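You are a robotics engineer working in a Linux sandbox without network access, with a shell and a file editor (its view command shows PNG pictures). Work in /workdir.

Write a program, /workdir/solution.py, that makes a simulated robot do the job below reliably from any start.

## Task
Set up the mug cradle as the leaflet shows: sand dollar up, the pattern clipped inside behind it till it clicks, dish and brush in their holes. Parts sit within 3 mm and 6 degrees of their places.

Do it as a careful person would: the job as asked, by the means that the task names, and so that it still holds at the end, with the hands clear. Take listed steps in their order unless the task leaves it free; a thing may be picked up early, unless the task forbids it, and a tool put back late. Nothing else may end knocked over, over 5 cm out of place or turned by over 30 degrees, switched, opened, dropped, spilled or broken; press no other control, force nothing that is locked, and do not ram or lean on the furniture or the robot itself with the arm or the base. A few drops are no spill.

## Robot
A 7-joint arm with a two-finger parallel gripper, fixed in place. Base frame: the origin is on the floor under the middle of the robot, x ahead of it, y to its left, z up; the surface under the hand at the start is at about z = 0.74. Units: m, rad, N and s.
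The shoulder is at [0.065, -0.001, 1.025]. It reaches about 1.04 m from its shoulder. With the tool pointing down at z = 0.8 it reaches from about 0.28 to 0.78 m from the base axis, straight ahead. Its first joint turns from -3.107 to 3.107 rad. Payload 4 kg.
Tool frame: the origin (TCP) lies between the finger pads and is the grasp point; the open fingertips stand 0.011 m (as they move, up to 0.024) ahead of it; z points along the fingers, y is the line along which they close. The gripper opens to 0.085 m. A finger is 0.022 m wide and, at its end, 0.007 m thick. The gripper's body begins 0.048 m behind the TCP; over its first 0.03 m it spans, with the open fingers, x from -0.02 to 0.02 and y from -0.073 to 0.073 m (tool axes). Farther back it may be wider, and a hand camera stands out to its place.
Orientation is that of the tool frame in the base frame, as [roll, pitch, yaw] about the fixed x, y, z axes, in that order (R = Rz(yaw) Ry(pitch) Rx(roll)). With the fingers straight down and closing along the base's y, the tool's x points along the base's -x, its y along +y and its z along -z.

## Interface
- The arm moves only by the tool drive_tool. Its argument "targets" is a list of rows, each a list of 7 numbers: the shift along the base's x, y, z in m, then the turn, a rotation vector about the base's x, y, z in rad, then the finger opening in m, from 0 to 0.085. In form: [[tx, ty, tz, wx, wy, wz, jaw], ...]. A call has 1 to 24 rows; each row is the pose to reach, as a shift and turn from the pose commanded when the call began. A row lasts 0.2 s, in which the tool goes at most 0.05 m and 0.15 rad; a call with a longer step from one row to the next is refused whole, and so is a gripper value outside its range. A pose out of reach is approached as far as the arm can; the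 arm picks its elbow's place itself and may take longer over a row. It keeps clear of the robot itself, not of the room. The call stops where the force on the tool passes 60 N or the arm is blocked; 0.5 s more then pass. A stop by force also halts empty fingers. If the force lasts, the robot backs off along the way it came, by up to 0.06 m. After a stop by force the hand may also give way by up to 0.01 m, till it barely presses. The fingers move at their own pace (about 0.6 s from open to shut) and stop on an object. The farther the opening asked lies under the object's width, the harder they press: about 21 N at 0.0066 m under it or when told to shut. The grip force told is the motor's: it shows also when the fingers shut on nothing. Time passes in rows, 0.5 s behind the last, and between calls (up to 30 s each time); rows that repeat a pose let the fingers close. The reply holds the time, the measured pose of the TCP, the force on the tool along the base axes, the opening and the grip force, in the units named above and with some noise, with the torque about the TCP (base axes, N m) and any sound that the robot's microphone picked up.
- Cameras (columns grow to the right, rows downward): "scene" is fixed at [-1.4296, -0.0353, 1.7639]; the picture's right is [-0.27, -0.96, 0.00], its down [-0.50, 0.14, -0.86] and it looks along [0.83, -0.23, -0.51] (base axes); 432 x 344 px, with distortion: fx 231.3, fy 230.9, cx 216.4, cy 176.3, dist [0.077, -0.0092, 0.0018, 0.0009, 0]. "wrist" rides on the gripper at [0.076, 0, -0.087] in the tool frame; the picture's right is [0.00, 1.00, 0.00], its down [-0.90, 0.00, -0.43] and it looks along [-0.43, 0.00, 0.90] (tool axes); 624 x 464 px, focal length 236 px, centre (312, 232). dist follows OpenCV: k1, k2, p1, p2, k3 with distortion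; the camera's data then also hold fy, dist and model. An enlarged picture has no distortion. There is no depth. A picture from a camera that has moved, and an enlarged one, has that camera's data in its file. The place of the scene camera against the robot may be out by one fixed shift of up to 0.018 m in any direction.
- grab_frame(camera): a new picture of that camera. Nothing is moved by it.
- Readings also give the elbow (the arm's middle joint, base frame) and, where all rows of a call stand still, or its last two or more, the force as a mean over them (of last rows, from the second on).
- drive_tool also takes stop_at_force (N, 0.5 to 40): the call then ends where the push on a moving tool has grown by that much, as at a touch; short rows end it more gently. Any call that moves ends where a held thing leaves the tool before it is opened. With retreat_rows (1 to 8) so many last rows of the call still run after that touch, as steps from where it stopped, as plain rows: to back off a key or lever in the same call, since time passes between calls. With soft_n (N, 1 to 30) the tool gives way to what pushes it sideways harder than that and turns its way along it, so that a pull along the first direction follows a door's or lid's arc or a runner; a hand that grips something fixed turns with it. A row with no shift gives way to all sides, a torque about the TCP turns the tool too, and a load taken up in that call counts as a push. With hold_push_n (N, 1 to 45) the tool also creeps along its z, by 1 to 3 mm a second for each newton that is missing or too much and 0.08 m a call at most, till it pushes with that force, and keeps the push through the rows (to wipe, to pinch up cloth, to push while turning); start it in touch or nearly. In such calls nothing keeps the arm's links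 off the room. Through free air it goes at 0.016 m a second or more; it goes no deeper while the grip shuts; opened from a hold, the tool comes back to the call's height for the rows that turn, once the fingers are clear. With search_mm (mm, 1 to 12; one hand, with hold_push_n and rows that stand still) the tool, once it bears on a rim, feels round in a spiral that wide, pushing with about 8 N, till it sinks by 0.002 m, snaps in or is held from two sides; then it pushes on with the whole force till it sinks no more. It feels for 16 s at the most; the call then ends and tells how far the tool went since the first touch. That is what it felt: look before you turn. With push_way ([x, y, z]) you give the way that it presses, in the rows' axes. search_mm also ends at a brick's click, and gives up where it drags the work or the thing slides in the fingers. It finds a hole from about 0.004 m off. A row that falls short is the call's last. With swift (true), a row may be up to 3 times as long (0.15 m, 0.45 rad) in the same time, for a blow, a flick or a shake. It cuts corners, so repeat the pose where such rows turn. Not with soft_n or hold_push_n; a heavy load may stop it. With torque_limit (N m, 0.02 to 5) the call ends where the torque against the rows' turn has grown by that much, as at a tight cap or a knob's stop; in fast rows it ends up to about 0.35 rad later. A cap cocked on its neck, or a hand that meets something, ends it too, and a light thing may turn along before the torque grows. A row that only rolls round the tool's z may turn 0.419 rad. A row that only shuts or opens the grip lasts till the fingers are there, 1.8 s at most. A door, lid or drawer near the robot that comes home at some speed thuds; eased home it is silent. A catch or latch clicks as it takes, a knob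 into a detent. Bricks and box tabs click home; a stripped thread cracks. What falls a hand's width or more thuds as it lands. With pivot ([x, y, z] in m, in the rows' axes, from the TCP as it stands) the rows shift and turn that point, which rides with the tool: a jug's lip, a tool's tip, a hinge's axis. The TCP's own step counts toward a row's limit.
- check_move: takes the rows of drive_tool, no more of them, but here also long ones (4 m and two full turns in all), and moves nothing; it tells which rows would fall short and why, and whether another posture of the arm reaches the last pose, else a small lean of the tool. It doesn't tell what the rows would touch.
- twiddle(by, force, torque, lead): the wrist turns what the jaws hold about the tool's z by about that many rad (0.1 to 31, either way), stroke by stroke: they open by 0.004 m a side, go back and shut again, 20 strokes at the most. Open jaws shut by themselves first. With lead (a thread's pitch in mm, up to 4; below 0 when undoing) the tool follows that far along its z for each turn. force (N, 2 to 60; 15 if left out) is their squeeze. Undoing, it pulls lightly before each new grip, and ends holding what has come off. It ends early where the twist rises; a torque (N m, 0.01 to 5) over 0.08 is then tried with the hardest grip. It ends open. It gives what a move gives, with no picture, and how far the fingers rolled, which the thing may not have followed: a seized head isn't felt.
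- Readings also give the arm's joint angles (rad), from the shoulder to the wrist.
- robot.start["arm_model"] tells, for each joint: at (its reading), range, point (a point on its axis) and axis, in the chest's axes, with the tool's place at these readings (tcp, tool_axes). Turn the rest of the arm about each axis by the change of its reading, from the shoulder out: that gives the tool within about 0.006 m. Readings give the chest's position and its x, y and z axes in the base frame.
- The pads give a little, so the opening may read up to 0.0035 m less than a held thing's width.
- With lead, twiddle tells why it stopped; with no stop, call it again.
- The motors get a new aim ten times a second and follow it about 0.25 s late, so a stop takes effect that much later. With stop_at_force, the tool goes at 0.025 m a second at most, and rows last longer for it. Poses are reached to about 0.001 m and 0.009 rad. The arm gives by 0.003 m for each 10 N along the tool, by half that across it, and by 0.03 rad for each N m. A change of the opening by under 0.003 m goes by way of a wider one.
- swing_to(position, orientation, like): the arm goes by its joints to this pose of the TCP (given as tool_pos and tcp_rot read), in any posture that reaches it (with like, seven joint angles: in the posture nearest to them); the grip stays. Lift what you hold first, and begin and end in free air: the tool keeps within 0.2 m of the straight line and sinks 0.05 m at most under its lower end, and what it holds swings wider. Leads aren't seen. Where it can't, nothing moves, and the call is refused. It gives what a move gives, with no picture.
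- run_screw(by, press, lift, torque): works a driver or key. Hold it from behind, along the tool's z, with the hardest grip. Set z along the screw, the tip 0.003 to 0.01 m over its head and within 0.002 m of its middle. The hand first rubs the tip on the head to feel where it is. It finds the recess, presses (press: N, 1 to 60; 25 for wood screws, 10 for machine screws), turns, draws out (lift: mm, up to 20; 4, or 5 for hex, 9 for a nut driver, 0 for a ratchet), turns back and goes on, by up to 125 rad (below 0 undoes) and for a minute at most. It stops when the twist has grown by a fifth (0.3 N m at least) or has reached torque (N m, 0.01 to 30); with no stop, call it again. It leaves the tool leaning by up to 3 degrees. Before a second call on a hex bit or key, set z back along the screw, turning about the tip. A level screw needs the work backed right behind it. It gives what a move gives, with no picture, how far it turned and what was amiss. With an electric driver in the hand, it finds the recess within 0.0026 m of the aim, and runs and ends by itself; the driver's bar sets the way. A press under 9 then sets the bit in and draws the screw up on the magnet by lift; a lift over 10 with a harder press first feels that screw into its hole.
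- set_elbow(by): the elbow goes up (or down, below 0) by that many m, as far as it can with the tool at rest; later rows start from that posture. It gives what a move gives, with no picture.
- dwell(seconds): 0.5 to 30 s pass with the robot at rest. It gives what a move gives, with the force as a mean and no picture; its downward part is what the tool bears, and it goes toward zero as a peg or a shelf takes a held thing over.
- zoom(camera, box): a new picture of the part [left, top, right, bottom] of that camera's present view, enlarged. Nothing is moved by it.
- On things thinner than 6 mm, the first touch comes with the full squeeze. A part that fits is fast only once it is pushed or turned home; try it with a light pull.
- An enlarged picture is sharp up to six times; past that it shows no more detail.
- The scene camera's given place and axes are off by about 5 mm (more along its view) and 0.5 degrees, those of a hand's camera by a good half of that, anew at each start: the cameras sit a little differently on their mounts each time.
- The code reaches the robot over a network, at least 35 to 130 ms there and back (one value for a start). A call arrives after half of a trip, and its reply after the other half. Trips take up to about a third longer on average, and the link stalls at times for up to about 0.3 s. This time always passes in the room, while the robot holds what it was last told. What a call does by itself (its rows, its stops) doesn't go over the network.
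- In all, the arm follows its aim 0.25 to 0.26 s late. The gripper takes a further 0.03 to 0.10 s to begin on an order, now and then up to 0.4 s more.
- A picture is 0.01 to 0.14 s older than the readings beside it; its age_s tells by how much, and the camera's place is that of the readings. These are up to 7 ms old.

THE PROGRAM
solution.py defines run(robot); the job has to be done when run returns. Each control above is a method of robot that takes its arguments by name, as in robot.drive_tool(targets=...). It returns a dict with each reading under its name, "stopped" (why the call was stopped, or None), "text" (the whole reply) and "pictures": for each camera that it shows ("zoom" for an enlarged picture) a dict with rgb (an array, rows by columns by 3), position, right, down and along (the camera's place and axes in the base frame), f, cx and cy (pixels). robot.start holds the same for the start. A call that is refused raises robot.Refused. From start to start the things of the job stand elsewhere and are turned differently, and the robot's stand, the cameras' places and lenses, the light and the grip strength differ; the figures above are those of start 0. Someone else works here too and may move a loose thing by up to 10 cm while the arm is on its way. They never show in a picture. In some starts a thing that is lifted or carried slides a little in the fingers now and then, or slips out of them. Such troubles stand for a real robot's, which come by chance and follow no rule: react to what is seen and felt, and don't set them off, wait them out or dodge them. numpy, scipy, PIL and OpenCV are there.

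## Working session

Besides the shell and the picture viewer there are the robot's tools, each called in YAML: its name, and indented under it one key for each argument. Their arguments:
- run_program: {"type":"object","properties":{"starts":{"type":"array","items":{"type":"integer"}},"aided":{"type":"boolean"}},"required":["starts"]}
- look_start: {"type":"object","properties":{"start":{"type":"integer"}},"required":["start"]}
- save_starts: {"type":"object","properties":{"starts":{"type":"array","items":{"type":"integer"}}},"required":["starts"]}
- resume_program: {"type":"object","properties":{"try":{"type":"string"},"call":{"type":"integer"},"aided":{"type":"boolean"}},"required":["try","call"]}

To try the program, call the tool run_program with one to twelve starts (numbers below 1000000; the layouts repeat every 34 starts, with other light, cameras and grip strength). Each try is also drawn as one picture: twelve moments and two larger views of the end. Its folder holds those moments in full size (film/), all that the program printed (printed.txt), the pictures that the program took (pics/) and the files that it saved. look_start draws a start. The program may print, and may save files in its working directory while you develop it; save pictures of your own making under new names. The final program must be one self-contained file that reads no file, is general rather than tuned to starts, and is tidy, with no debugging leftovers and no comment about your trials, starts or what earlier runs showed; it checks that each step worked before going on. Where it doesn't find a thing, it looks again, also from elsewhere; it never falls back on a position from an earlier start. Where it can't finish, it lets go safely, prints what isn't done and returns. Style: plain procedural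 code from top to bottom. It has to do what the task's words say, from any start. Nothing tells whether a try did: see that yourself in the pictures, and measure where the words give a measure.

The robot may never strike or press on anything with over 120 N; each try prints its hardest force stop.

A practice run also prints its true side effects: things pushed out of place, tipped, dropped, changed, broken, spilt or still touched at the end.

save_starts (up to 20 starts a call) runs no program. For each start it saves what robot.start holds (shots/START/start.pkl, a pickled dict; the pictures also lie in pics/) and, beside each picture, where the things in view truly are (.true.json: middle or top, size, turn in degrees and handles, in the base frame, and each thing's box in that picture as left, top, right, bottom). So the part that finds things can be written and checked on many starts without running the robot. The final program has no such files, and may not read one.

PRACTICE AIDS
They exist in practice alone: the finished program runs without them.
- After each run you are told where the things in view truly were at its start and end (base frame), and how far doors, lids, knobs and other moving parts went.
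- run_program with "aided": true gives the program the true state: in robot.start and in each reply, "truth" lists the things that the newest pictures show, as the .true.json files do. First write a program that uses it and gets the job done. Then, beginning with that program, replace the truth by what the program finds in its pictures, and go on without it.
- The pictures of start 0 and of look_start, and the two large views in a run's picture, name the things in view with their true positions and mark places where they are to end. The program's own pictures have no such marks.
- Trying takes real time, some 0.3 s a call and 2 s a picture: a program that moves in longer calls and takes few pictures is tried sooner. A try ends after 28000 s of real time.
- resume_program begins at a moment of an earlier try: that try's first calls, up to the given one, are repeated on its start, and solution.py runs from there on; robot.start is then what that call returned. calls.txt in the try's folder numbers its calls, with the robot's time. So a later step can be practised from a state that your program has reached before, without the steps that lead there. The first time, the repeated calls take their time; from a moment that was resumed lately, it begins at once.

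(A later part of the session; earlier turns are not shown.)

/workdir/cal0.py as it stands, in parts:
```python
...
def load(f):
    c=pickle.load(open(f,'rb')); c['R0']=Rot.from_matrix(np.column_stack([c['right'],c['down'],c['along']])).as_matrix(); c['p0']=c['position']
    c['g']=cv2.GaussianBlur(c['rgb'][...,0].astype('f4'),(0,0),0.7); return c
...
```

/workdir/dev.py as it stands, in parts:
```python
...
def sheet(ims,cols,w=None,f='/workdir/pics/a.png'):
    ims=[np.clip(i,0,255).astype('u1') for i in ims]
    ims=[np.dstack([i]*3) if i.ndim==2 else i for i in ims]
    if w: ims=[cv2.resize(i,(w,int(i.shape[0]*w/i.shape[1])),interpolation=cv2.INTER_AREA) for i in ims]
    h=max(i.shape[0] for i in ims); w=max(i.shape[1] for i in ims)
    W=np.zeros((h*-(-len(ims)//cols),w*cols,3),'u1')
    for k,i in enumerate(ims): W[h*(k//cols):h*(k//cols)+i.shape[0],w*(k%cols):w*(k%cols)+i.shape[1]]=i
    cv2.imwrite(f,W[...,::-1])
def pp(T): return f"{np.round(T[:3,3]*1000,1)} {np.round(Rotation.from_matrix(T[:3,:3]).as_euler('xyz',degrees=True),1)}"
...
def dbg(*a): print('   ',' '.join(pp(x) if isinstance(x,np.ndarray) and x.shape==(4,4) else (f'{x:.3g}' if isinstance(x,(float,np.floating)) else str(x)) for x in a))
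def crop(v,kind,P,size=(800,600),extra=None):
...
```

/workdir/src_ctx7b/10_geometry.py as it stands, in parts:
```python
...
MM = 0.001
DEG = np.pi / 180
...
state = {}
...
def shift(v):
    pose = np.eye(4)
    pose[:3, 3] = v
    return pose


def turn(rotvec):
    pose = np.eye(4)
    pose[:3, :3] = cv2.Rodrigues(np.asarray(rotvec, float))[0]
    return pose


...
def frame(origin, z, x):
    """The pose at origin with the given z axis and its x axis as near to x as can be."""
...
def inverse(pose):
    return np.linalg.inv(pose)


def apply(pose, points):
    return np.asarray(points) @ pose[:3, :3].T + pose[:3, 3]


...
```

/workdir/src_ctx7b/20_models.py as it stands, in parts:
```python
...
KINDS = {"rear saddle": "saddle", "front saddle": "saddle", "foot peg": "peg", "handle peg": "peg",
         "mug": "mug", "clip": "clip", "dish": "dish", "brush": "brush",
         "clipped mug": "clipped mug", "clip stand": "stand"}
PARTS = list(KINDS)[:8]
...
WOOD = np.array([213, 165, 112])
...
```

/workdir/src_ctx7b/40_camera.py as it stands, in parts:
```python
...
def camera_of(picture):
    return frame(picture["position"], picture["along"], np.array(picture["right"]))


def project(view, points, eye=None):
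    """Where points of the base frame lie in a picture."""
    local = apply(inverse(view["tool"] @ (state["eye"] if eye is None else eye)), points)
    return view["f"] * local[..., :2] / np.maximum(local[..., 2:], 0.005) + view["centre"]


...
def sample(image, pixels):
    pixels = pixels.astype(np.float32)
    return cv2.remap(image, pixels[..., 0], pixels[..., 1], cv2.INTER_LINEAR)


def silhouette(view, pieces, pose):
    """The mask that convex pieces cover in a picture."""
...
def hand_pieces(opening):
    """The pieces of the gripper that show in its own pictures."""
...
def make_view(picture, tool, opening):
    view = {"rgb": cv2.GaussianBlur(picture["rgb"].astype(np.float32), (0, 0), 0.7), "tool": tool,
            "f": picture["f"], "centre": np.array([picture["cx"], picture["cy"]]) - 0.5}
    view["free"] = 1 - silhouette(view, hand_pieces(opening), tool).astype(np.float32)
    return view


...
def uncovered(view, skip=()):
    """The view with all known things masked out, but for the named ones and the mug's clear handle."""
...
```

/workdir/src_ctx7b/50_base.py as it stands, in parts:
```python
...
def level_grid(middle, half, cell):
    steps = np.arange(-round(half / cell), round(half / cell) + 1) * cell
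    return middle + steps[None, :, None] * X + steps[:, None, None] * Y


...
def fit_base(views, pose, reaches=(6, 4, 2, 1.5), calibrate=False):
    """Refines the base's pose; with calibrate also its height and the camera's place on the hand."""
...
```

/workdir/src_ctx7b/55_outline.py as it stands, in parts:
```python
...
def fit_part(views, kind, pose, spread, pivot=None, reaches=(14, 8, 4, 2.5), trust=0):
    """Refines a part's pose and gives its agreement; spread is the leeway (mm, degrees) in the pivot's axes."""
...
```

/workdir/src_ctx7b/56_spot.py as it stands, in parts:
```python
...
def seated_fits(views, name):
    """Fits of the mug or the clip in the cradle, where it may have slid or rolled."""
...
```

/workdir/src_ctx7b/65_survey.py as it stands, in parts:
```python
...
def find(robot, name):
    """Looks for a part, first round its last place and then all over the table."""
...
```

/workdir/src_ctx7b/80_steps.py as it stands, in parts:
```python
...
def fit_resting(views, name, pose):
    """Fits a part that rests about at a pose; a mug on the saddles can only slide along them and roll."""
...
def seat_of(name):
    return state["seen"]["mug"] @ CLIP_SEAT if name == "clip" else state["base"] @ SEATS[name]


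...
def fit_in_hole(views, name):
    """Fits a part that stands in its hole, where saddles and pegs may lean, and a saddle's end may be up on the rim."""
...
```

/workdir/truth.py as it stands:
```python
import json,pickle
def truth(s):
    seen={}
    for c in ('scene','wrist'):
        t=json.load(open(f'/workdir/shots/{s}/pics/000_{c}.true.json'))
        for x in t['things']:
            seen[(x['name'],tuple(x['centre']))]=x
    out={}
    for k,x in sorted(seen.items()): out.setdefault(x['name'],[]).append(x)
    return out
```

run_program:
  starts: [153,157,159,164]
  aided: true

```text
start 153: the program ran to its end; ended at 651 s after 344 calls; force stops 0; side effects: none; picture: runs/051_start153/film.png
truly, at the start (base frame, m): cradle base middle [0.352, 0.522, 0.75], turned -45.0 degrees; notched saddle middle [0.075, 0.747, 0.779], turned -42.0 degrees; red peg middle [0.135, 0.612, 0.787], turned -42.0 degrees; notched saddle middle [0.12, 0.707, 0.779], turned -42.0 degrees; red peg middle [0.216, 0.701, 0.787], turned -42.0 degrees; frosted glass mug middle [0.527, 0.345, 0.805], turned -24.0 degrees; paint dish middle [0.49, 0.237, 0.77], turned -44.0 degrees; chubby blue brush middle [0.558, 0.178, 0.821], turned -44.0 degrees; pattern clip middle [0.682, 0.325, 0.816], turned -44.0 degrees
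truly, at the end (base frame, m): cradle base middle [0.352, 0.522, 0.75], turned -45.0 degrees; notched saddle middle [0.344, 0.514, 0.783], turned 135.0 degrees; red peg middle [0.394, 0.589, 0.791], turned -7.0 degrees; notched saddle middle [0.307, 0.55, 0.783], turned -45.0 degrees; red peg middle [0.279, 0.578, 0.791], turned -68.0 degrees; frosted glass mug middle [0.333, 0.553, 0.837], turned -135.0 degrees; paint dish middle [0.38, 0.424, 0.762], turned -144.0 degrees; chubby blue brush middle [0.463, 0.495, 0.825], turned -34.0 degrees; pattern clip middle [0.333, 0.525, 0.889], turned -135.0 degrees; cradle parts board middle [0.127, 0.7, 0.749], turned -42.0 degrees
Trouble: the handle peg slipped out of the fingers.
solution.py:2007: UserWarning: Gimbal lock detected. Setting third angle to zero since it is not possible to uniquely determine all angles.
  def dbg(*a): _TXT.append(f"[c{len(_LOG)} v{len(_VIEWS)-1}] "+' '.join(pp(x) if isinstance(x,np.ndarray) and x.shape==(4,4) else (f'{x:.4g}' if isinstance(x,(float,np.floating)) else str(x)) for x in a))
Trouble: the handle peg slipped out of the fingers.
The cradle is set up.

start 157: the program ran to its end; ended at 534 s after 290 calls; force stops 0; side effects: none; picture: runs/051_start157/film.png
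truly, at the start (base frame, m): cradle base middle [0.423, 0.451, 0.75], turned -45.0 degrees; notched saddle middle [0.14, 0.734, 0.779], turned -49.0 degrees; red peg middle [0.184, 0.593, 0.787], turned -49.0 degrees; notched saddle middle [0.179, 0.689, 0.779], turned -49.0 degrees; red peg middle [0.274, 0.672, 0.787], turned -49.0 degrees; frosted glass mug middle [0.627, 0.309, 0.805], turned -55.0 degrees; paint dish middle [0.568, 0.186, 0.77], turned -51.0 degrees; chubby blue brush middle [0.629, 0.12, 0.821], turned -51.0 degrees; pattern clip middle [0.769, 0.252, 0.816], turned -51.0 degrees; mug board middle [0.638, 0.243, 0.789], turned -51.0 degrees
truly, at the end (base frame, m): cradle base middle [0.423, 0.451, 0.75], turned -45.0 degrees; notched saddle middle [0.414, 0.442, 0.783], turned 135.0 degrees; red peg middle [0.465, 0.518, 0.791], turned -54.0 degrees; notched saddle middle [0.378, 0.479, 0.783], turned -45.0 degrees; red peg middle [0.349, 0.507, 0.791], turned -94.0 degrees; frosted glass mug middle [0.403, 0.483, 0.837], turned -135.0 degrees; paint dish middle [0.45, 0.353, 0.762], turned -157.0 degrees; chubby blue brush middle [0.534, 0.424, 0.825], turned -34.0 degrees; pattern clip middle [0.402, 0.454, 0.889], turned -135.0 degrees; cradle parts board middle [0.186, 0.681, 0.749], turned -49.0 degrees
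The cradle is set up.

start 159: the program ran to its end; ended at 862 s after 481 calls; force stops 0; side effects: none; picture: runs/051_start159/film.png
truly, at the start (base frame, m): cradle base middle [0.387, 0.416, 0.75], turned -45.0 degrees; notched saddle middle [0.106, 0.687, 0.779], turned -58.0 degrees; red peg middle [0.127, 0.541, 0.787], turned -58.0 degrees; notched saddle middle [0.138, 0.636, 0.779], turned -58.0 degrees; red peg middle [0.229, 0.604, 0.787], turned -58.0 degrees; frosted glass mug middle [0.548, 0.235, 0.805], turned -25.0 degrees; paint dish middle [0.51, 0.128, 0.77], turned -45.0 degrees; chubby blue brush middle [0.578, 0.068, 0.821], turned -45.0 degrees; pattern clip middle [0.703, 0.214, 0.816], turned -45.0 degrees; cradle parts board middle [0.143, 0.628, 0.749], turned -58.0 degrees
truly, at the end (base frame, m): cradle base middle [0.387, 0.416, 0.75], turned -45.0 degrees; notched saddle middle [0.379, 0.407, 0.783], turned 135.0 degrees; red peg middle [0.43, 0.482, 0.791], turned -103.0 degrees; notched saddle middle [0.342, 0.444, 0.783], turned -45.0 degrees; red peg middle [0.314, 0.472, 0.791], turned -83.0 degrees; frosted glass mug middle [0.367, 0.448, 0.837], turned -135.0 degrees; paint dish middle [0.414, 0.318, 0.762], turned -90.0 degrees; chubby blue brush middle [0.499, 0.388, 0.825], turned -34.0 degrees; pattern clip middle [0.367, 0.42, 0.889], turned -135.0 degrees; cradle parts board middle [0.143, 0.628, 0.749], turned -58.0 degrees
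truly, parts that move: brown carton left bottom flap turns from 90 (shut) to 0 (open) degrees: 0 at the start, 0 to 0 on the way, 0 at the end; brown carton front bottom flap turns from 90 (shut) to 0 (open) degrees: 0 at the start, 0 to 0 on the way, 0 at the end; brown carton left wall turns from 90 (shut) to 0 (open) degrees: 2 at the start, 2 to 2 on the way, 2 at the end; brown carton back bottom flap turns from 90 (shut) to 0 (open) degrees: 0 at the start, 0 to 0 on the way, 0 at the end; brown carton back wall turns from 90 (shut) to 0 (open) degrees: 178 at the start, 178 to 178 on the way, 178 at the end; brown carton left top flap turns from 90 (shut) to 0 (open) degrees: 0 at the start, 0 to 0 on the way, 0 at the end
Trouble: the front saddle is not where it was.
Trouble: the brush slipped out of the fingers.
The cradle is set up.

start 164: the program ran to its end; ended at 673 s after 337 calls; force stops 0; side effects: none; picture: runs/051_start164/film.png
truly, at the start (base frame, m): cradle base middle [0.447, 0.361, 0.75], turned 48.0 degrees; notched saddle middle [0.111, 0.66, 0.779], turned -36.0 degrees; red peg middle [0.186, 0.533, 0.787], turned -36.0 degrees; notched saddle middle [0.16, 0.625, 0.779], turned -36.0 degrees; red peg middle [0.256, 0.63, 0.787], turned -36.0 degrees; frosted glass mug middle [0.624, 0.233, 0.805], turned -137.0 degrees; paint dish middle [0.564, 0.099, 0.77], turned -43.0 degrees; chubby blue brush middle [0.634, 0.042, 0.821], turned -43.0 degrees; pattern clip middle [0.753, 0.193, 0.816], turned -43.0 degrees; cradle parts board middle [0.168, 0.619, 0.749], turned -36.0 degrees
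truly, at the end (base frame, m): cradle base middle [0.447, 0.361, 0.75], turned 48.0 degrees; notched saddle middle [0.457, 0.353, 0.784], turned -132.0 degrees; red peg middle [0.394, 0.284, 0.791], turned -68.0 degrees; notched saddle middle [0.421, 0.314, 0.783], turned -132.0 degrees; red peg middle [0.377, 0.4, 0.791], turned -96.0 degrees; frosted glass mug middle [0.416, 0.338, 0.837], turned -42.0 degrees; paint dish middle [0.543, 0.392, 0.762], turned -95.0 degrees; chubby blue brush middle [0.467, 0.474, 0.825], turned 38.0 degrees; pattern clip middle [0.443, 0.339, 0.89], turned -42.0 degrees; mug board middle [0.625, 0.165, 0.789], turned -43.0 degrees
Trouble: the front saddle slipped out of the fingers.
The cradle is set up.
```

```bash
cd /workdir; python3 sm.py 051 | cut -c1-330
```

```text
051_start153 rs3 fs6 fp2 hp <c119 v30 handle peg slipped out of > hp^ <c141 v38 handle peg slipped out of > hp2 m c p cm d2 b2 Fmax 4@196
      st0 pt180 st0 pt0 mug(-35.4,8.5)t83 dt0 bt0 clip(-15.6,-11.3)t83
051_start157 rs3 fs3 fp2 hp3 m c p cm d2 b2 Fmax 4@219
      st0 pt0 st0 pt0 mug(-36.8,8.5)t83 dt0 bt0 clip(-17.0,-12.7)t83
051_start159 rs13 fs2 fs7 fs <c149 v30 front saddle is not where > fs2 fp2 hp2 m m c p cm cm d4 b <c443 v114 brush slipped out of the f> b2 Fmax 4@277
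      st0 pt0 st0 pt0 mug(-36.8,8.5)t83 dt0 bt0 clip(-17.0,-11.3)t83
051_start164 rs2 fs <c58 v21 front saddle slipped out o> fs2 fs2 fp3 hp2 m m c p d2 b2 Fmax 4@190
      st1 pt1 st0 pt0 mug(-37.8,7.6)t82 dt0 bt0 clip(-19.0,-11.7)t82
```

View /workdir/runs/050_start164/film.png

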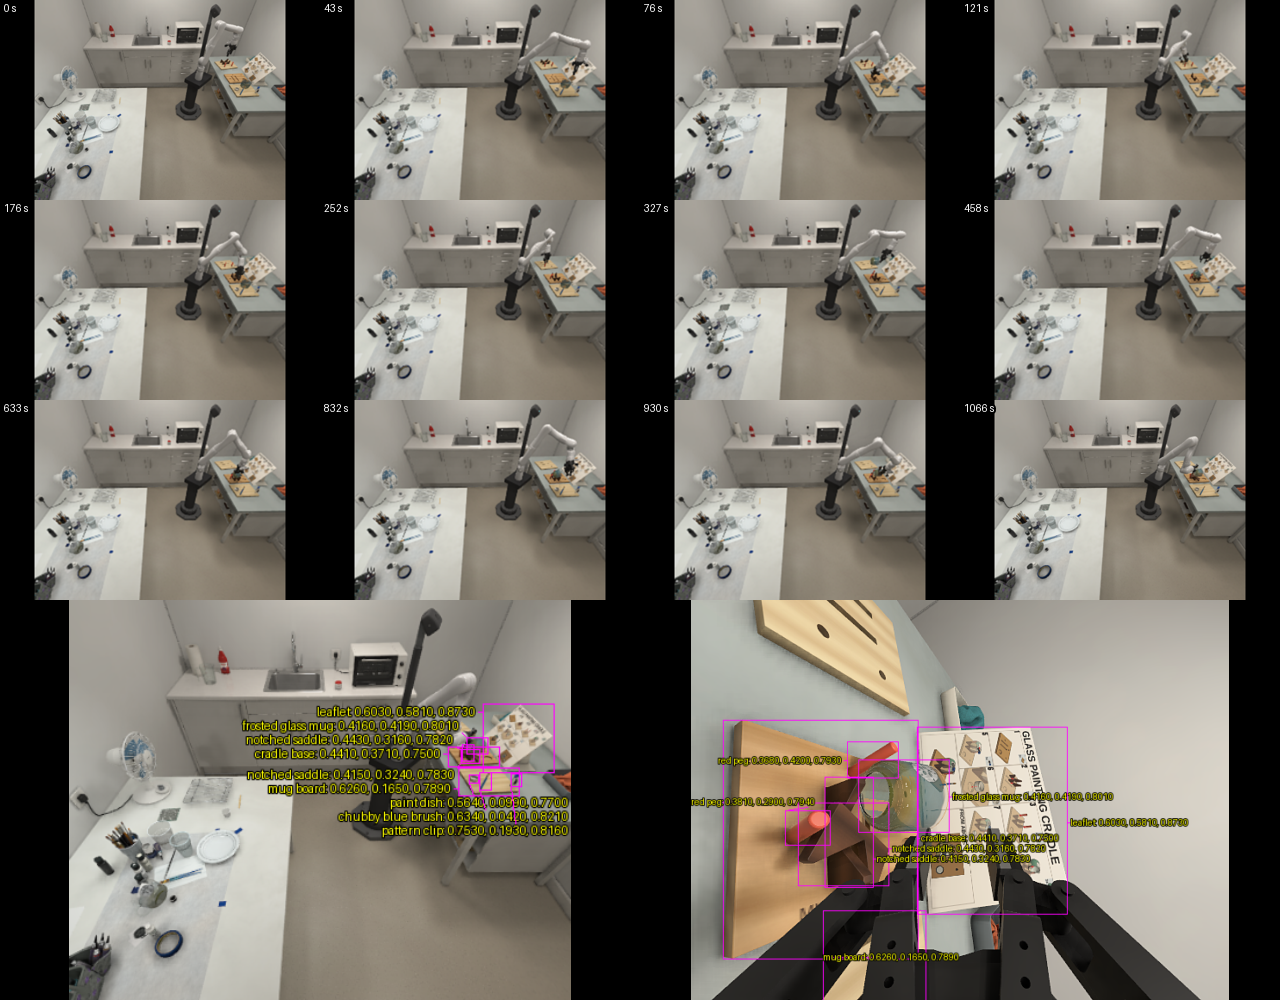

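```bash
cd /workdir; ls runs/050_start157/pics | tail -4; cat runs/050_start157/pics/$(ls runs/050_start157/pics | grep json | tail -1) | tr -d ' \n' | cut -c1-500; echo; ls runs/050_start164/pics | grep png | tr '\n' ' ' | sed 's/_zoom.png//g' | cut -c1-700
```

```text
317_zoom.json
317_zoom.png
319_zoom.json
319_zoom.png
{"position":[0.1488,0.5197,1.1016],"right":[0.1069,0.993,0.0505],"down":[0.6323,-0.1071,0.7673],"along":[0.7673,-0.0501,-0.6393],"f":434.1,"cx":354.3,"cy":324.1,"age_s":0.045}

000_scene.png 000_wrist.png 001_wrist.png 004_wrist.png 005 006 007 010 012 013 016 020 021 025 028 030 033 036 043 061 064 066 070 074 084 086 089 091 095 103 115 117 120 122 130 142 144 146 148 156 167 170 172 174 176 178 183 186 193 194 196 198 206 208 211 214 216 222 224 228 230 232 234 236 239 242 245 252 254 256 258 260 263 265 267 269 271 278 280 282 284 287 290 292 294 296 300 304 306 308 310 312 314 316 320 322 324 330 334 337 351 353 355 357 360 362 364 366 368 370 372 375 378 380 382 384 386 388 400 403 405 407 409 411 413 416 418 420 422 424 426 428 430 432 435 437 439 442 445 450 452 454 457 461 496 498 501 505 507 509 511 514 516 518 520 522 525 531 533 536 539 541 543 546 549 
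```

```bash
cd /workdir; cat > pm.py <<'EOF'
from dev import *
R,cols,w=sys.argv[1],int(sys.argv[2]),int(sys.argv[3]); ims=[]
for n in sys.argv[4:]:
    r,n=(n.split(':') if ':' in n else (R,n))
    im=cv2.imread(glob.glob(f'runs/{r}/pics/{int(n):03d}_*.png')[0])[...,::-1].copy(); cv2.putText(im,n,(5,45),0,1.6,(255,0,255),3); ims.append(im)
sheet(ims,cols,w)
EOF
python3 pm.py 050_start164 4 380 172 194 196 198 208 211 214 216 222 224 050_start157:317 050_start157:319
```

```text
(no output)
```

View /workdir/pics/a.png

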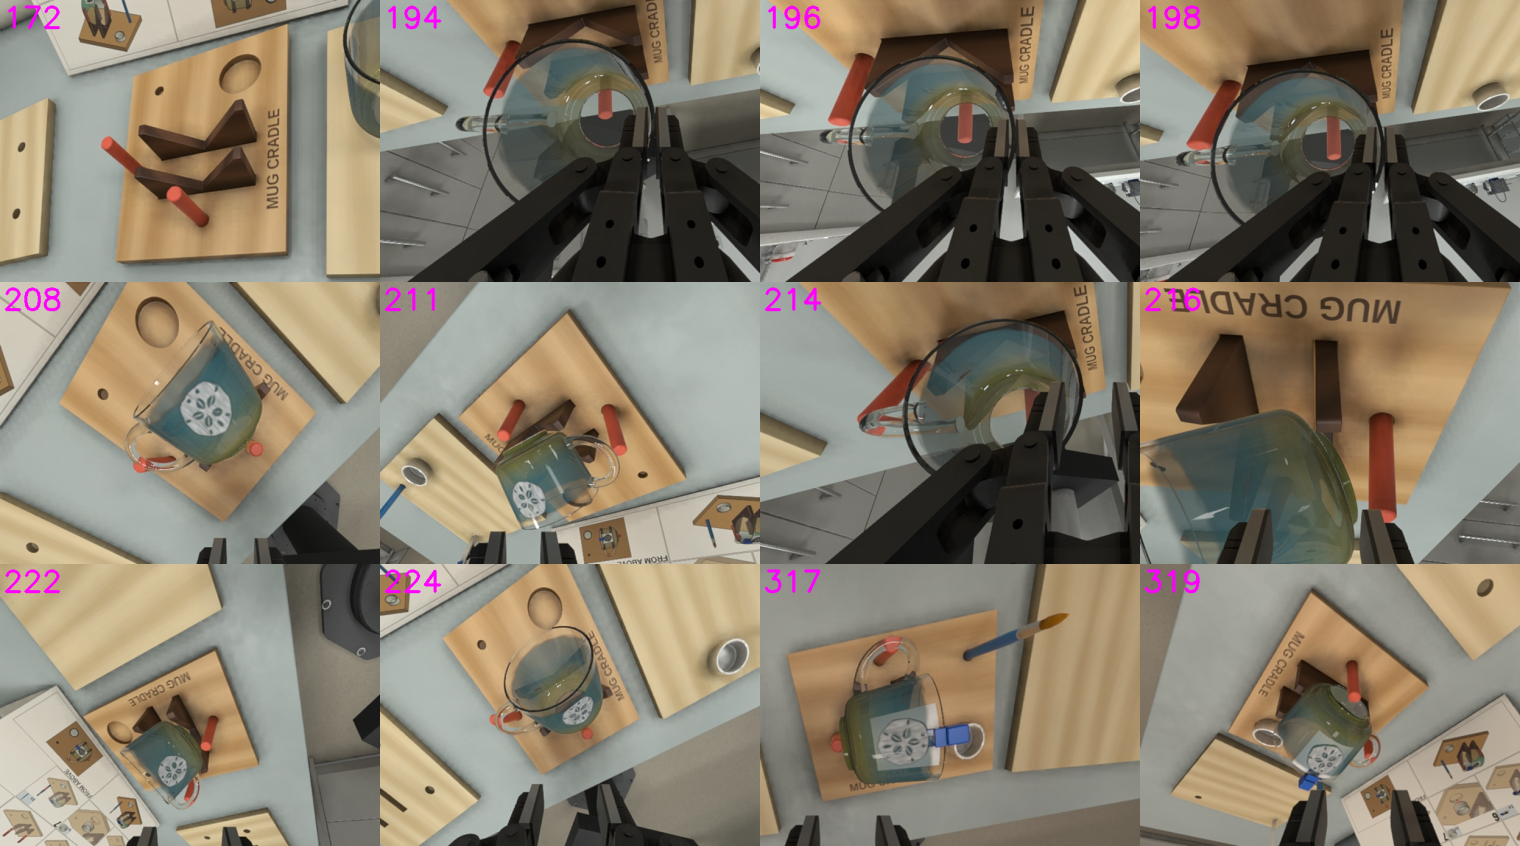

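```bash
cd /workdir; cat > raw.py <<'EOF'
from dev import *
import json
def rawviews(R,ns,base):
    state.update(eye=np.eye(4),table=0.74,seen={},lost=set(),held=None,clicked=False,tries=dict.fromkeys(KINDS,0)); vs=[]
    for n in ns:
        f=glob.glob(f'runs/{R}/pics/{n:03d}_*.png')[0]; p=json.load(open(f[:-3]+'json')); p['rgb']=cv2.imread(f)[...,::-1].copy()
        v=make_view(p,camera_of(p),0.03); v['free'][:]=1; vs.append(v)
    B,a=fit_base(vs,shift([*base[:2],0.76])@turn(Z*base[2]*DEG),(14,10,7,4,2,1.5),True); state['base']=B
    wood=apply(B,level_grid(np.zeros(3),0.09,0.01)); state['gain']=(WOOD/np.median(sample(vs[0]['rgb'],project(vs[0],wood)),(0,1))).astype('f4')
    print(pp(B),a,state['gain']); return dict(zip(ns,vs))
EOF
cat > t.py <<'EOF'
from raw import *
V=rawviews('050_start164',[12,16,20,115,117,120,142,144,146,170,172,174,206,208,211],(0.447,0.361,48))
for g in ((115,117,120),(142,144,146),(170,172,174)):
    for n in PARTS[:2]: state['seen'][n]=seat_of(n)
    for n in PARTS[:2]:
        P,s=fit_in_hole([V[i] for i in g],n); dbg(g,n,inverse(seat_of(n))@P,s)
vs=[V[i] for i in (206,208,211)]
for P,s in sorted(seated_fits(vs,'mug'),key=lambda f:-f[1])[:1]: dbg('mug',inverse(seat_of('mug'))@P,s)
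state['seen']['mug']=seat_of('mug'); P,s=fit_resting(vs,'mug',seat_of('mug'));dbg('mug resting',inverse(seat_of('mug'))@P,s)
for n in PARTS[:4]:
    P,s=fit_in_hole(vs,n); dbg(n,inverse(seat_of(n))@P,s)
ns=sorted(int(os.path.basename(f)[:3]) for f in glob.glob('runs/050_start157/pics/*zoom.png')); print(ns[-14:])
V=rawviews('050_start157',ns[3:8]+ns[-14:],(0.423,0.451,-45)); state['seen']['clipped mug']=seat_of('mug'); ims=[]
for g in (ns[-3:],ns[-11:-8]):
    vs=[V[i] for i in g]; P,s=fit_in_hole(vs,'dish'); dbg(g,inverse(seat_of('dish'))@P,s)
    Q,s=fit_part([uncovered(v) for v in vs],'dish',seat_of('dish')@shift(Z*0.005),(3,3,3,8,8,0)); dbg(g,inverse(seat_of('dish'))@Q,s)
    ims+=[crop(uncovered(v),'dish',P,(300,240)) for v in vs]
sheet(ims,6)
EOF
python3 t.py; grep -E "tap|drawn|PLAN|saddle" runs/051_start159/dbg.txt | head -62 | cut -c1-100 | sed 's/\] \[.*//' | tr -s ' ' | tr '\n' ';'
```

```text
[448.3 359.9 760. ] [-0.  -0.  48.1] 0.775424617320193 [1.19 1.15 1.16]
    (115, 117, 120) rear saddle [ 0.  -0.4 -0.1] [-0.1  0.1 -0. ] 0.973
    (115, 117, 120) front saddle [-0.4  0.3  0.1] [ 0.5 -0.1  0.2] 0.983
    (142, 144, 146) rear saddle [ 0.  -0.3  0.3] [-0.   0.1 -0. ] 0.973
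    (142, 144, 146) front saddle [-0.4 -0.2  0.4] [-0.1 -0.1  0. ] 0.979
    (170, 172, 174) rear saddle [ 0.2 -0.2  0.1] [-0.1  0.  -0.1] 0.98
    (170, 172, 174) front saddle [-0.4 -0.8  0.3] [-0.7 -0.  -0.2] 0.995
    mug [  2.3 -11.9   9.3] [-10.3  -2.2  -3.4] 0.847
    mug resting [0.2 0.  0.7] [-0.1  0.  -4.1] 0.551
    rear saddle [ 0.1 -0.1  0.5] [ 0.5 -5.5 -0.2] 0.981
    front saddle [-0.4  0.1  0.4] [-0.1 -0.4 -0.3] 0.871
    foot peg [0.2 0.5 0.4] [0.2 0.1 0. ] 1
    handle peg [-0.6 -0.4  1.1] [-6.5 12.3 -0.2] 0.804
[244, 247, 253, 283, 285, 287, 290, 292, 294, 296, 304, 314, 317, 319]
[423.6 451.7 759.9] [  0.  -0. -45.] 0.6384411835458264 [1.24 1.24 1.23]
    [314, 317, 319] [0.1 0.1 1.5] [-0.2  0.3 -0. ] 0.813
    [314, 317, 319] [-4.2  0.4  5.9] [ 1.5 12.8  0.2] 1
    [283, 285, 287] [0.2 0.1 1.6] [-0.2  0.8 -0. ] 0.846
    [283, 285, 287] [-4.   0.5  5.9] [ 1.8 12.9  0.2] 0.984
[c17 v10] detect rear saddle [137.9 636.4 746. ;[c17 v10] detect front saddle [106.2 687.2 746. ;[c17 v10] PLAN rear saddle False 1.595 [ 0. -28.6 45.3;[c19 v11] look at rear saddle [0.1 1.4 0. ;[c22 v12] look at rear saddle [-0.1 -0.8 -0. ;[c30 v13] tap [-1.33 3.91 10.05;[c33 v13] tap [-0.27 0.37 8.47;[c36 v13] tap [ 0.75 -0.01 8.26;[c39 v13] tap [-4.03 -0.16 9.57;[c42 v13] tap [-1.17 0.78 9.41;[c45 v13] tap [-0.3 0.78 8.56;[c48 v13] tap [0.82 0.17 8.46;[c51 v13] tap [-2.45 0.29 9.41;[c54 v13] tap [ 1.81 -1.47 10.16;[c57 v13] tap [-1.13 -0.11 8.71;[c60 v13] tap [ 3.05 -1.04 9.6 ;[c63 v13] tap [0.95 0.76 8.66;[c66 v13] tap [ 0.93 -0.03 0.6 ;[c75 v16] inspect rear saddle [-0.7 -0. -1. ;[c75 v16] PLAN front saddle False 2.148 [ 0. -28.6 45.3;[c78 v17] look at front saddle [-0. 1.7 0. ;[c81 v18] look at front saddle [ 0.2 -0.7 -0. ;[c90 v19] tap [-0.12 6.08 23.51;[c93 v19] tap [-0.44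 -0.08 -0.67;[c101 v22] inspect rear saddle [-0.1 -0.2 -0.2;[c101 v22] inspect front saddle [ 0. -3.3 4.9;[c101 v22] PLAN front saddle False 2.467 [ 0. -28.6 45.3;[c103 v23] look at front saddle [-0.1 0.7 0.1;[c106 v24] look at front saddle [-0.1 0.6 0.1;[c114 v25] tap [ 0.14 3.94 10.09;[c117 v25] tap [-1.97 0.19 8.09;[c120 v25] tap [-0.05 -0.19 8.75;[c123 v25] tap [1.06 0.02 9. ;[c126 v25] tap [-0.75 -0.23 8.54;[c129 v25] tap [ 2.08 -0.74 17.04;[c132 v25] tap [-0.61 0.2 1.7 ;[c134 v25] drawn [ 0.09 -8.1 4.63];[c135 v25] drawn [-0.05 -7.68 2.13];[c143 v28] inspect rear saddle [-0.6 -0.1 -1.1;[c143 v28] inspect front saddle [ 0.4 -4.8 4.5;[c143 v28] PLAN front saddle False 2.418 [ 0. -27.2 44.8;[c145 v29] look at front saddle [ 0.2 -1.4 -0. ;[c148 v30] look at front saddle [ 0.1 -3.3 -0.1;[c149 v30] TROUBLE the front saddle is not where it was;[c156 v33] detect front saddle [371.1 399.2 755. ;[c156 v33] PLAN front saddle False 3.135 [ 0. 28.6 45.3;[c158 v34] look at front saddle [-0.1 0.5 0. ;[c161 v35] look at front saddle [-0.1 0.8 0.1;[c169 v36] tap [-0.13 4.33 9.6 ;[c172 v36] tap [-0.1 0.3 -0.36;[c180 v39] inspect rear saddle [-0.4 -0.4 -0.6;[c180 v39] inspect front saddle [ 0.2 -0.5 -0.7;[c180 v39] PLAN foot peg False 0.4357 [ 0. 1.4 69.8;[c192 v41] tap [ 0.24 5.39 10.15;[c195 v41] tap [-0.63 -0.3 -0.11;[c203 v44] inspect rear saddle [ 0.2 -0.1 -0.6;[c203 v44] inspect front saddle [ 0.8 -0.3 -0.5;[c203 v44] PLAN handle peg False 0.6433 [ 0. 0. 70.;[c215 v46] tap [ 0.55 6.7 10.04;[c218 v46] tap [-0.1 0.62 0.1 ;[c227 v49] inspect rear saddle [-0.5 -0.6 -0.9;[c227 v49] inspect front saddle [ 0.2 0. -1.1;
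```

```bash
cd /workdir; cat > t.py <<'EOF'
from raw import *
V=rawviews('050_start164',[12,16,20,115,117,120,142,144,146,170,172,174,206,208,211,193,194,196,198,214],(0.447,0.361,48))
ims=[]
for i,h in ((194,0.07),(196,0.016),(198,0.012)):
    v=V[i]; tool=v['tool']@inverse(frame([0.076,0,-0.087],[-0.43,0,0.9],Y)); v['free']=1-silhouette(v,hand_pieces(0.006),tool).astype('f4')
    fits=[fit_part([v],'mug',shift(Z*(h+dz))@seat_of('mug')@turn(Z*r*DEG),(4,4,4,4,4,4)) for dz in (-0.012,-0.006,0,0.006) for r in (-5,0,5)]
    P,s=max(fits,key=lambda f:f[1]); dbg(i,inverse(shift(Z*h)@seat_of('mug'))@P,s, 'tool',inverse(shift(Z*h)@seat_of('mug'))@tool); ims.append(crop(v,'mug',P,(500,400)))
sheet(ims,3)
EOF
python3 t.py; awk '$2>300 && $2<365' runs/050_start164/calls.txt | tr '\n' ';'; grep -A12 "PLAN mug" runs/051_start164/dbg.txt | grep -E "PLAN|in hand|set down"| cut -c1-130; grep "inspect mug" runs/051_start164/dbg.txt
```

```text
[448.2 359.9 760.1] [-0.  -0.  48.1] 0.6993158685132654 [1.19 1.16 1.16]
    194 [ 0.4  8.8 -0.8] [-0.3  1.4 -5.5] 0.22 tool [-53.2  15.2  99.6] [-169.6  -59.8 -109.1]
    196 [  0.2 -23.1  -0.9] [-14.8  -0.    0.1] 0.959 tool [-51.7  22.3 102.2] [-179.9  -50.8  -96.5]
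    198 [  5.2 -11.1   4. ] [-3.6 -2.5  5.6] 0.514 tool [-51.9  19.5 107.1] [ 179.9  -51.1 -100. ]
147 301.3 s drive_tool;148 301.4 s zoom;149 309.2 s drive_tool;150 310.7 s drive_tool;151 313.3 s set_elbow;152 313.5 s zoom;153 315.1 s drive_tool;154 317.1 s drive_tool;155 317.3 s zoom;156 318.2 s drive_tool;157 319.4 s drive_tool;158 321.6 s drive_tool;159 327.2 s drive_tool;160 329.7 s drive_tool;161 329.8 s zoom;162 330.0 s zoom;163 332.5 s drive_tool;164 332.7 s zoom;165 334.1 s drive_tool;166 334.2 s zoom;167 335.6 s drive_tool;168 336.4 s drive_tool;169 337.5 s drive_tool;170 339.6 s drive_tool;171 342.0 s drive_tool;172 347.1 s drive_tool;173 347.2 s zoom;174 351.3 s drive_tool;175 351.4 s zoom;176 357.3 s drive_tool;177 359.0 s drive_tool;178 359.1 s zoom;[c170 v49] PLAN mug False 3.321 [-52.9  15.1  98.3] [-170.1  -59.6 -108.6] [ 0.87  0.85 -0.    1.51  1.03  1.37 -2.48] [ 0.72  0.9
[c184 v53] in hand [ 0.1 -2.2  0.1] [-0.1 -0.9 -3.3] 0.8657
[c186 v54] in hand [-0.3  0.4 -0.2] [ 0.   0.2 -1.5] 1
[c188 v55] in hand [-0.4  0.1  0.1] [-0.2  0.2  0.1] 1
[c191 v55]    set down [0.86 0.7  0.18] [-0.9  0.3 -0.6]
[c200 v58] PLAN mug False 2.848 [-53.   15.3  99.6] [-168.3  -64.5 -110.6] [0.71 1.03 0.   0.68 0.13 1.73 0.01] [ 0.72  0.91  0.  
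[c210 v61] in hand [-0.8 -3.7 -0.2] [0.2 0.2 1.2] 0.8841
[c212 v62] in hand [-0.5 -0.9  0.2] [-1.   0.2 -1.3] 0.8806
[c214 v63] in hand [-0.2 -0.1  0.2] [-0.4 -0.   0.2] 0.8806
[c217 v63]    set down [ 0.14  0.59 -0.12] [-0.8  0.  -1.3]
[c200 v58] inspect mug [-0.2  0.2  2.6] [-0.1 -0.   2.2] 0.9816
[c226 v66] inspect mug [-0.1 -0.1  1.7] [ 0.2 -0.  -0.4] 0.9752
```

View /workdir/pics/a.png

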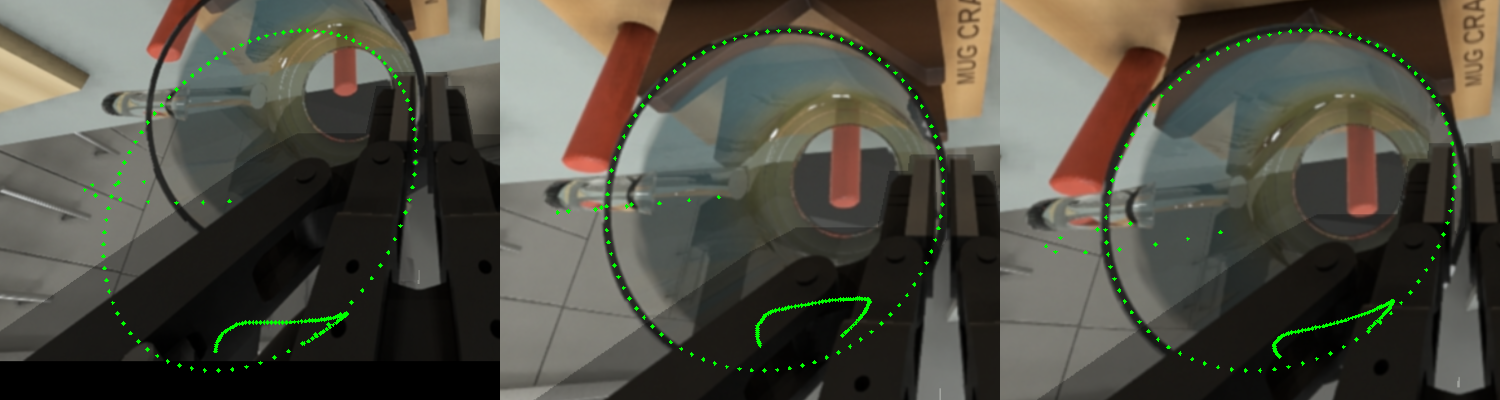

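```bash
cd /workdir; cat > t.py <<'EOF'
from raw import *
V=rawviews('050_start164',[12,16,20,115,117,120,142,144,146,170,172,174,206,208,211,193,194,196,198,214],(0.447,0.361,48))
G=shift(np.array([-52.9,15.1,98.3])*MM); G[:3,:3]=Rotation.from_euler('xyz',[-170.1,-59.6,-108.6],degrees=True).as_matrix(); G=inverse(G)
for i in (194,196,198):
    v=V[i]; tool=v['tool']@inverse(frame([0.076,0,-0.087],[-0.43,0,0.9],Y)); v['free']=1-silhouette(v,hand_pieces(0.006),tool).astype('f4')
    w=np.sign(np.cross(tool[2,:3],apply(G,Z*0.04)))*DEG; print(w/DEG)
    for a in (0,6,12,18,24,30,36):
        P,s=max((fit_part([v],'mug',shift(-Z*d*MM)@tool@turn(w*(0,a,b))@G,(2,1,2,2,4,3),tool) for d in (0,7) for b in (0,5)),key=lambda f:f[1])
        if s>0.45: dbg(i,a,inverse(tool)@P@inverse(G),s)
EOF
python3 t.py; cat mugfit.py; cat runs/04[4-9]*/dbg.txt runs/051*/dbg.txt| python3 -c "
import sys,re,numpy as np
on=False;A=[]
for l in sys.stdin:
    if 'PLAN' in l: on='PLAN mug' in l;k=0
    if on and 'in hand' in l:
        v=[float(x) for x in re.findall(r'-?\d+\.?\d*',l[l.find('hand'):])]; A.append([k,np.linalg.norm(v[3:6]),v[6]]);k+=1
A=np.array(A)
for k in range(3): a=A[A[:,0]==k]; print(k,len(a),np.percentile(a[:,1],[50,90,97,100]),np.percentile(a[:,2],[0,2,5,20,50]))"
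```

```text
[448.2 359.9 760.1] [-0.  -0.  48.1] 0.6993158685132654 [1.19 1.16 1.16]
[-1.  1.  1.]
    194 6 [ 3.1 -0.7  6.2] [ 0.3 12.3  5.2] 0.587
    194 12 [ 3.  -0.2  5.7] [-0.5 21.5 -1.1] 0.708
    194 18 [0.1 0.5 8.2] [ 0.3 25.9 -0.4] 1
    194 24 [-0.3  0.6  8. ] [ 0.3 26.2 -0.2] 1
    194 30 [-1.4  1.4  3.1] [-2.  28.  -0.3] 0.986
[-1.  1.  1.]
    196 6 [ 3.4 -0.3  5.1] [ 1.5 14.5  5.3] 0.608
    196 12 [2.5 0.3 5.6] [ 1.4 23.1  1. ] 0.708
    196 18 [-1.2  1.6  2.3] [ 0.2 28.   2.4] 0.957
    196 24 [-1.4  1.7  2.2] [ 0.3 28.6  2.4] 0.986
    196 30 [0.1 1.1 6.3] [ 2.5 27.1  2. ] 0.986
    196 36 [-0.2  1.3  6.1] [ 2.5 27.6  2.2] 1
[-1.  1.  1.]
    198 6 [ 1.5 -2.3  8.4] [ 2.1 12.3  6.3] 0.459
    198 12 [-1.9  0.8  0.5] [ 2.8 20.9  6.4] 0.681
    198 18 [-3.1  1.1  0.9] [ 3.8 24.4  6.5] 0.884
    198 24 [-3.1  1.2  0.6] [ 3.9 25.4  6.3] 0.824
    198 30 [-1.   0.8 -0.8] [ 3.4 25.   4.2] 0.618
from dev import *
C=pickle.load(open('mugcases.pkl','rb'))
def old(v,kind):
    tool=state['tool']; pose=tool@state['grip']
    fits = [fit_part([v], kind, shift(-Z * drop * MM) @ pose, (3, 1, 3, 2, 4, 2), tool) for drop in (0, 6, 12)]
    return max(fits, key=lambda fit: fit[1] - 15 * gap(fit[0], pose)[0])
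def ev(fun,show=2.5,sel=None):
    E=[]
    for R,i,r in C:
        if sel and not sel(R,i): continue
        v=getview({i:r},i); kind=state['held']; x=[x for x in v['truth'] if 'glass' in x['name']][0]
        f,s=fun(v,kind)
        if s<=0.4: f=state['tool']@state['grip']
        e=(apply(f,[20.5e-3,0,47.2e-3])-x['centre'])@f[:3,:3]*1e3; t=np.degrees(np.arccos(f[2,2]))-x['tilt']
        E.append([*e,t,s])
        if np.linalg.norm(e)>show or abs(t)>show: dbg(R,i,kind[0],e,t,s,inverse(state['tool'])@f@inverse(state['first grip']),'cam',towards_camera(v,f,Z*MUG_HEIGHT))
    E=np.array(E); print(fun.__name__,len(E),'mean',E.mean(0),'std',E.std(0),'max',abs(E).max(0))
if __name__=='__main__': ev(old)
0 84 [2.55045832 4.52632098 6.54668323 8.70517088] [0.4493   0.596306 0.665095 0.8919   0.9853  ]
1 84 [0.96436508 2.59170341 4.10908131 5.31695402] [0.4058   0.715686 0.74468  0.8827   0.93345 ]
2 84 [0.61235883 1.90922555 3.22056718 4.00624512] [0.4265   0.699318 0.73788  0.89486  0.964   ]
```

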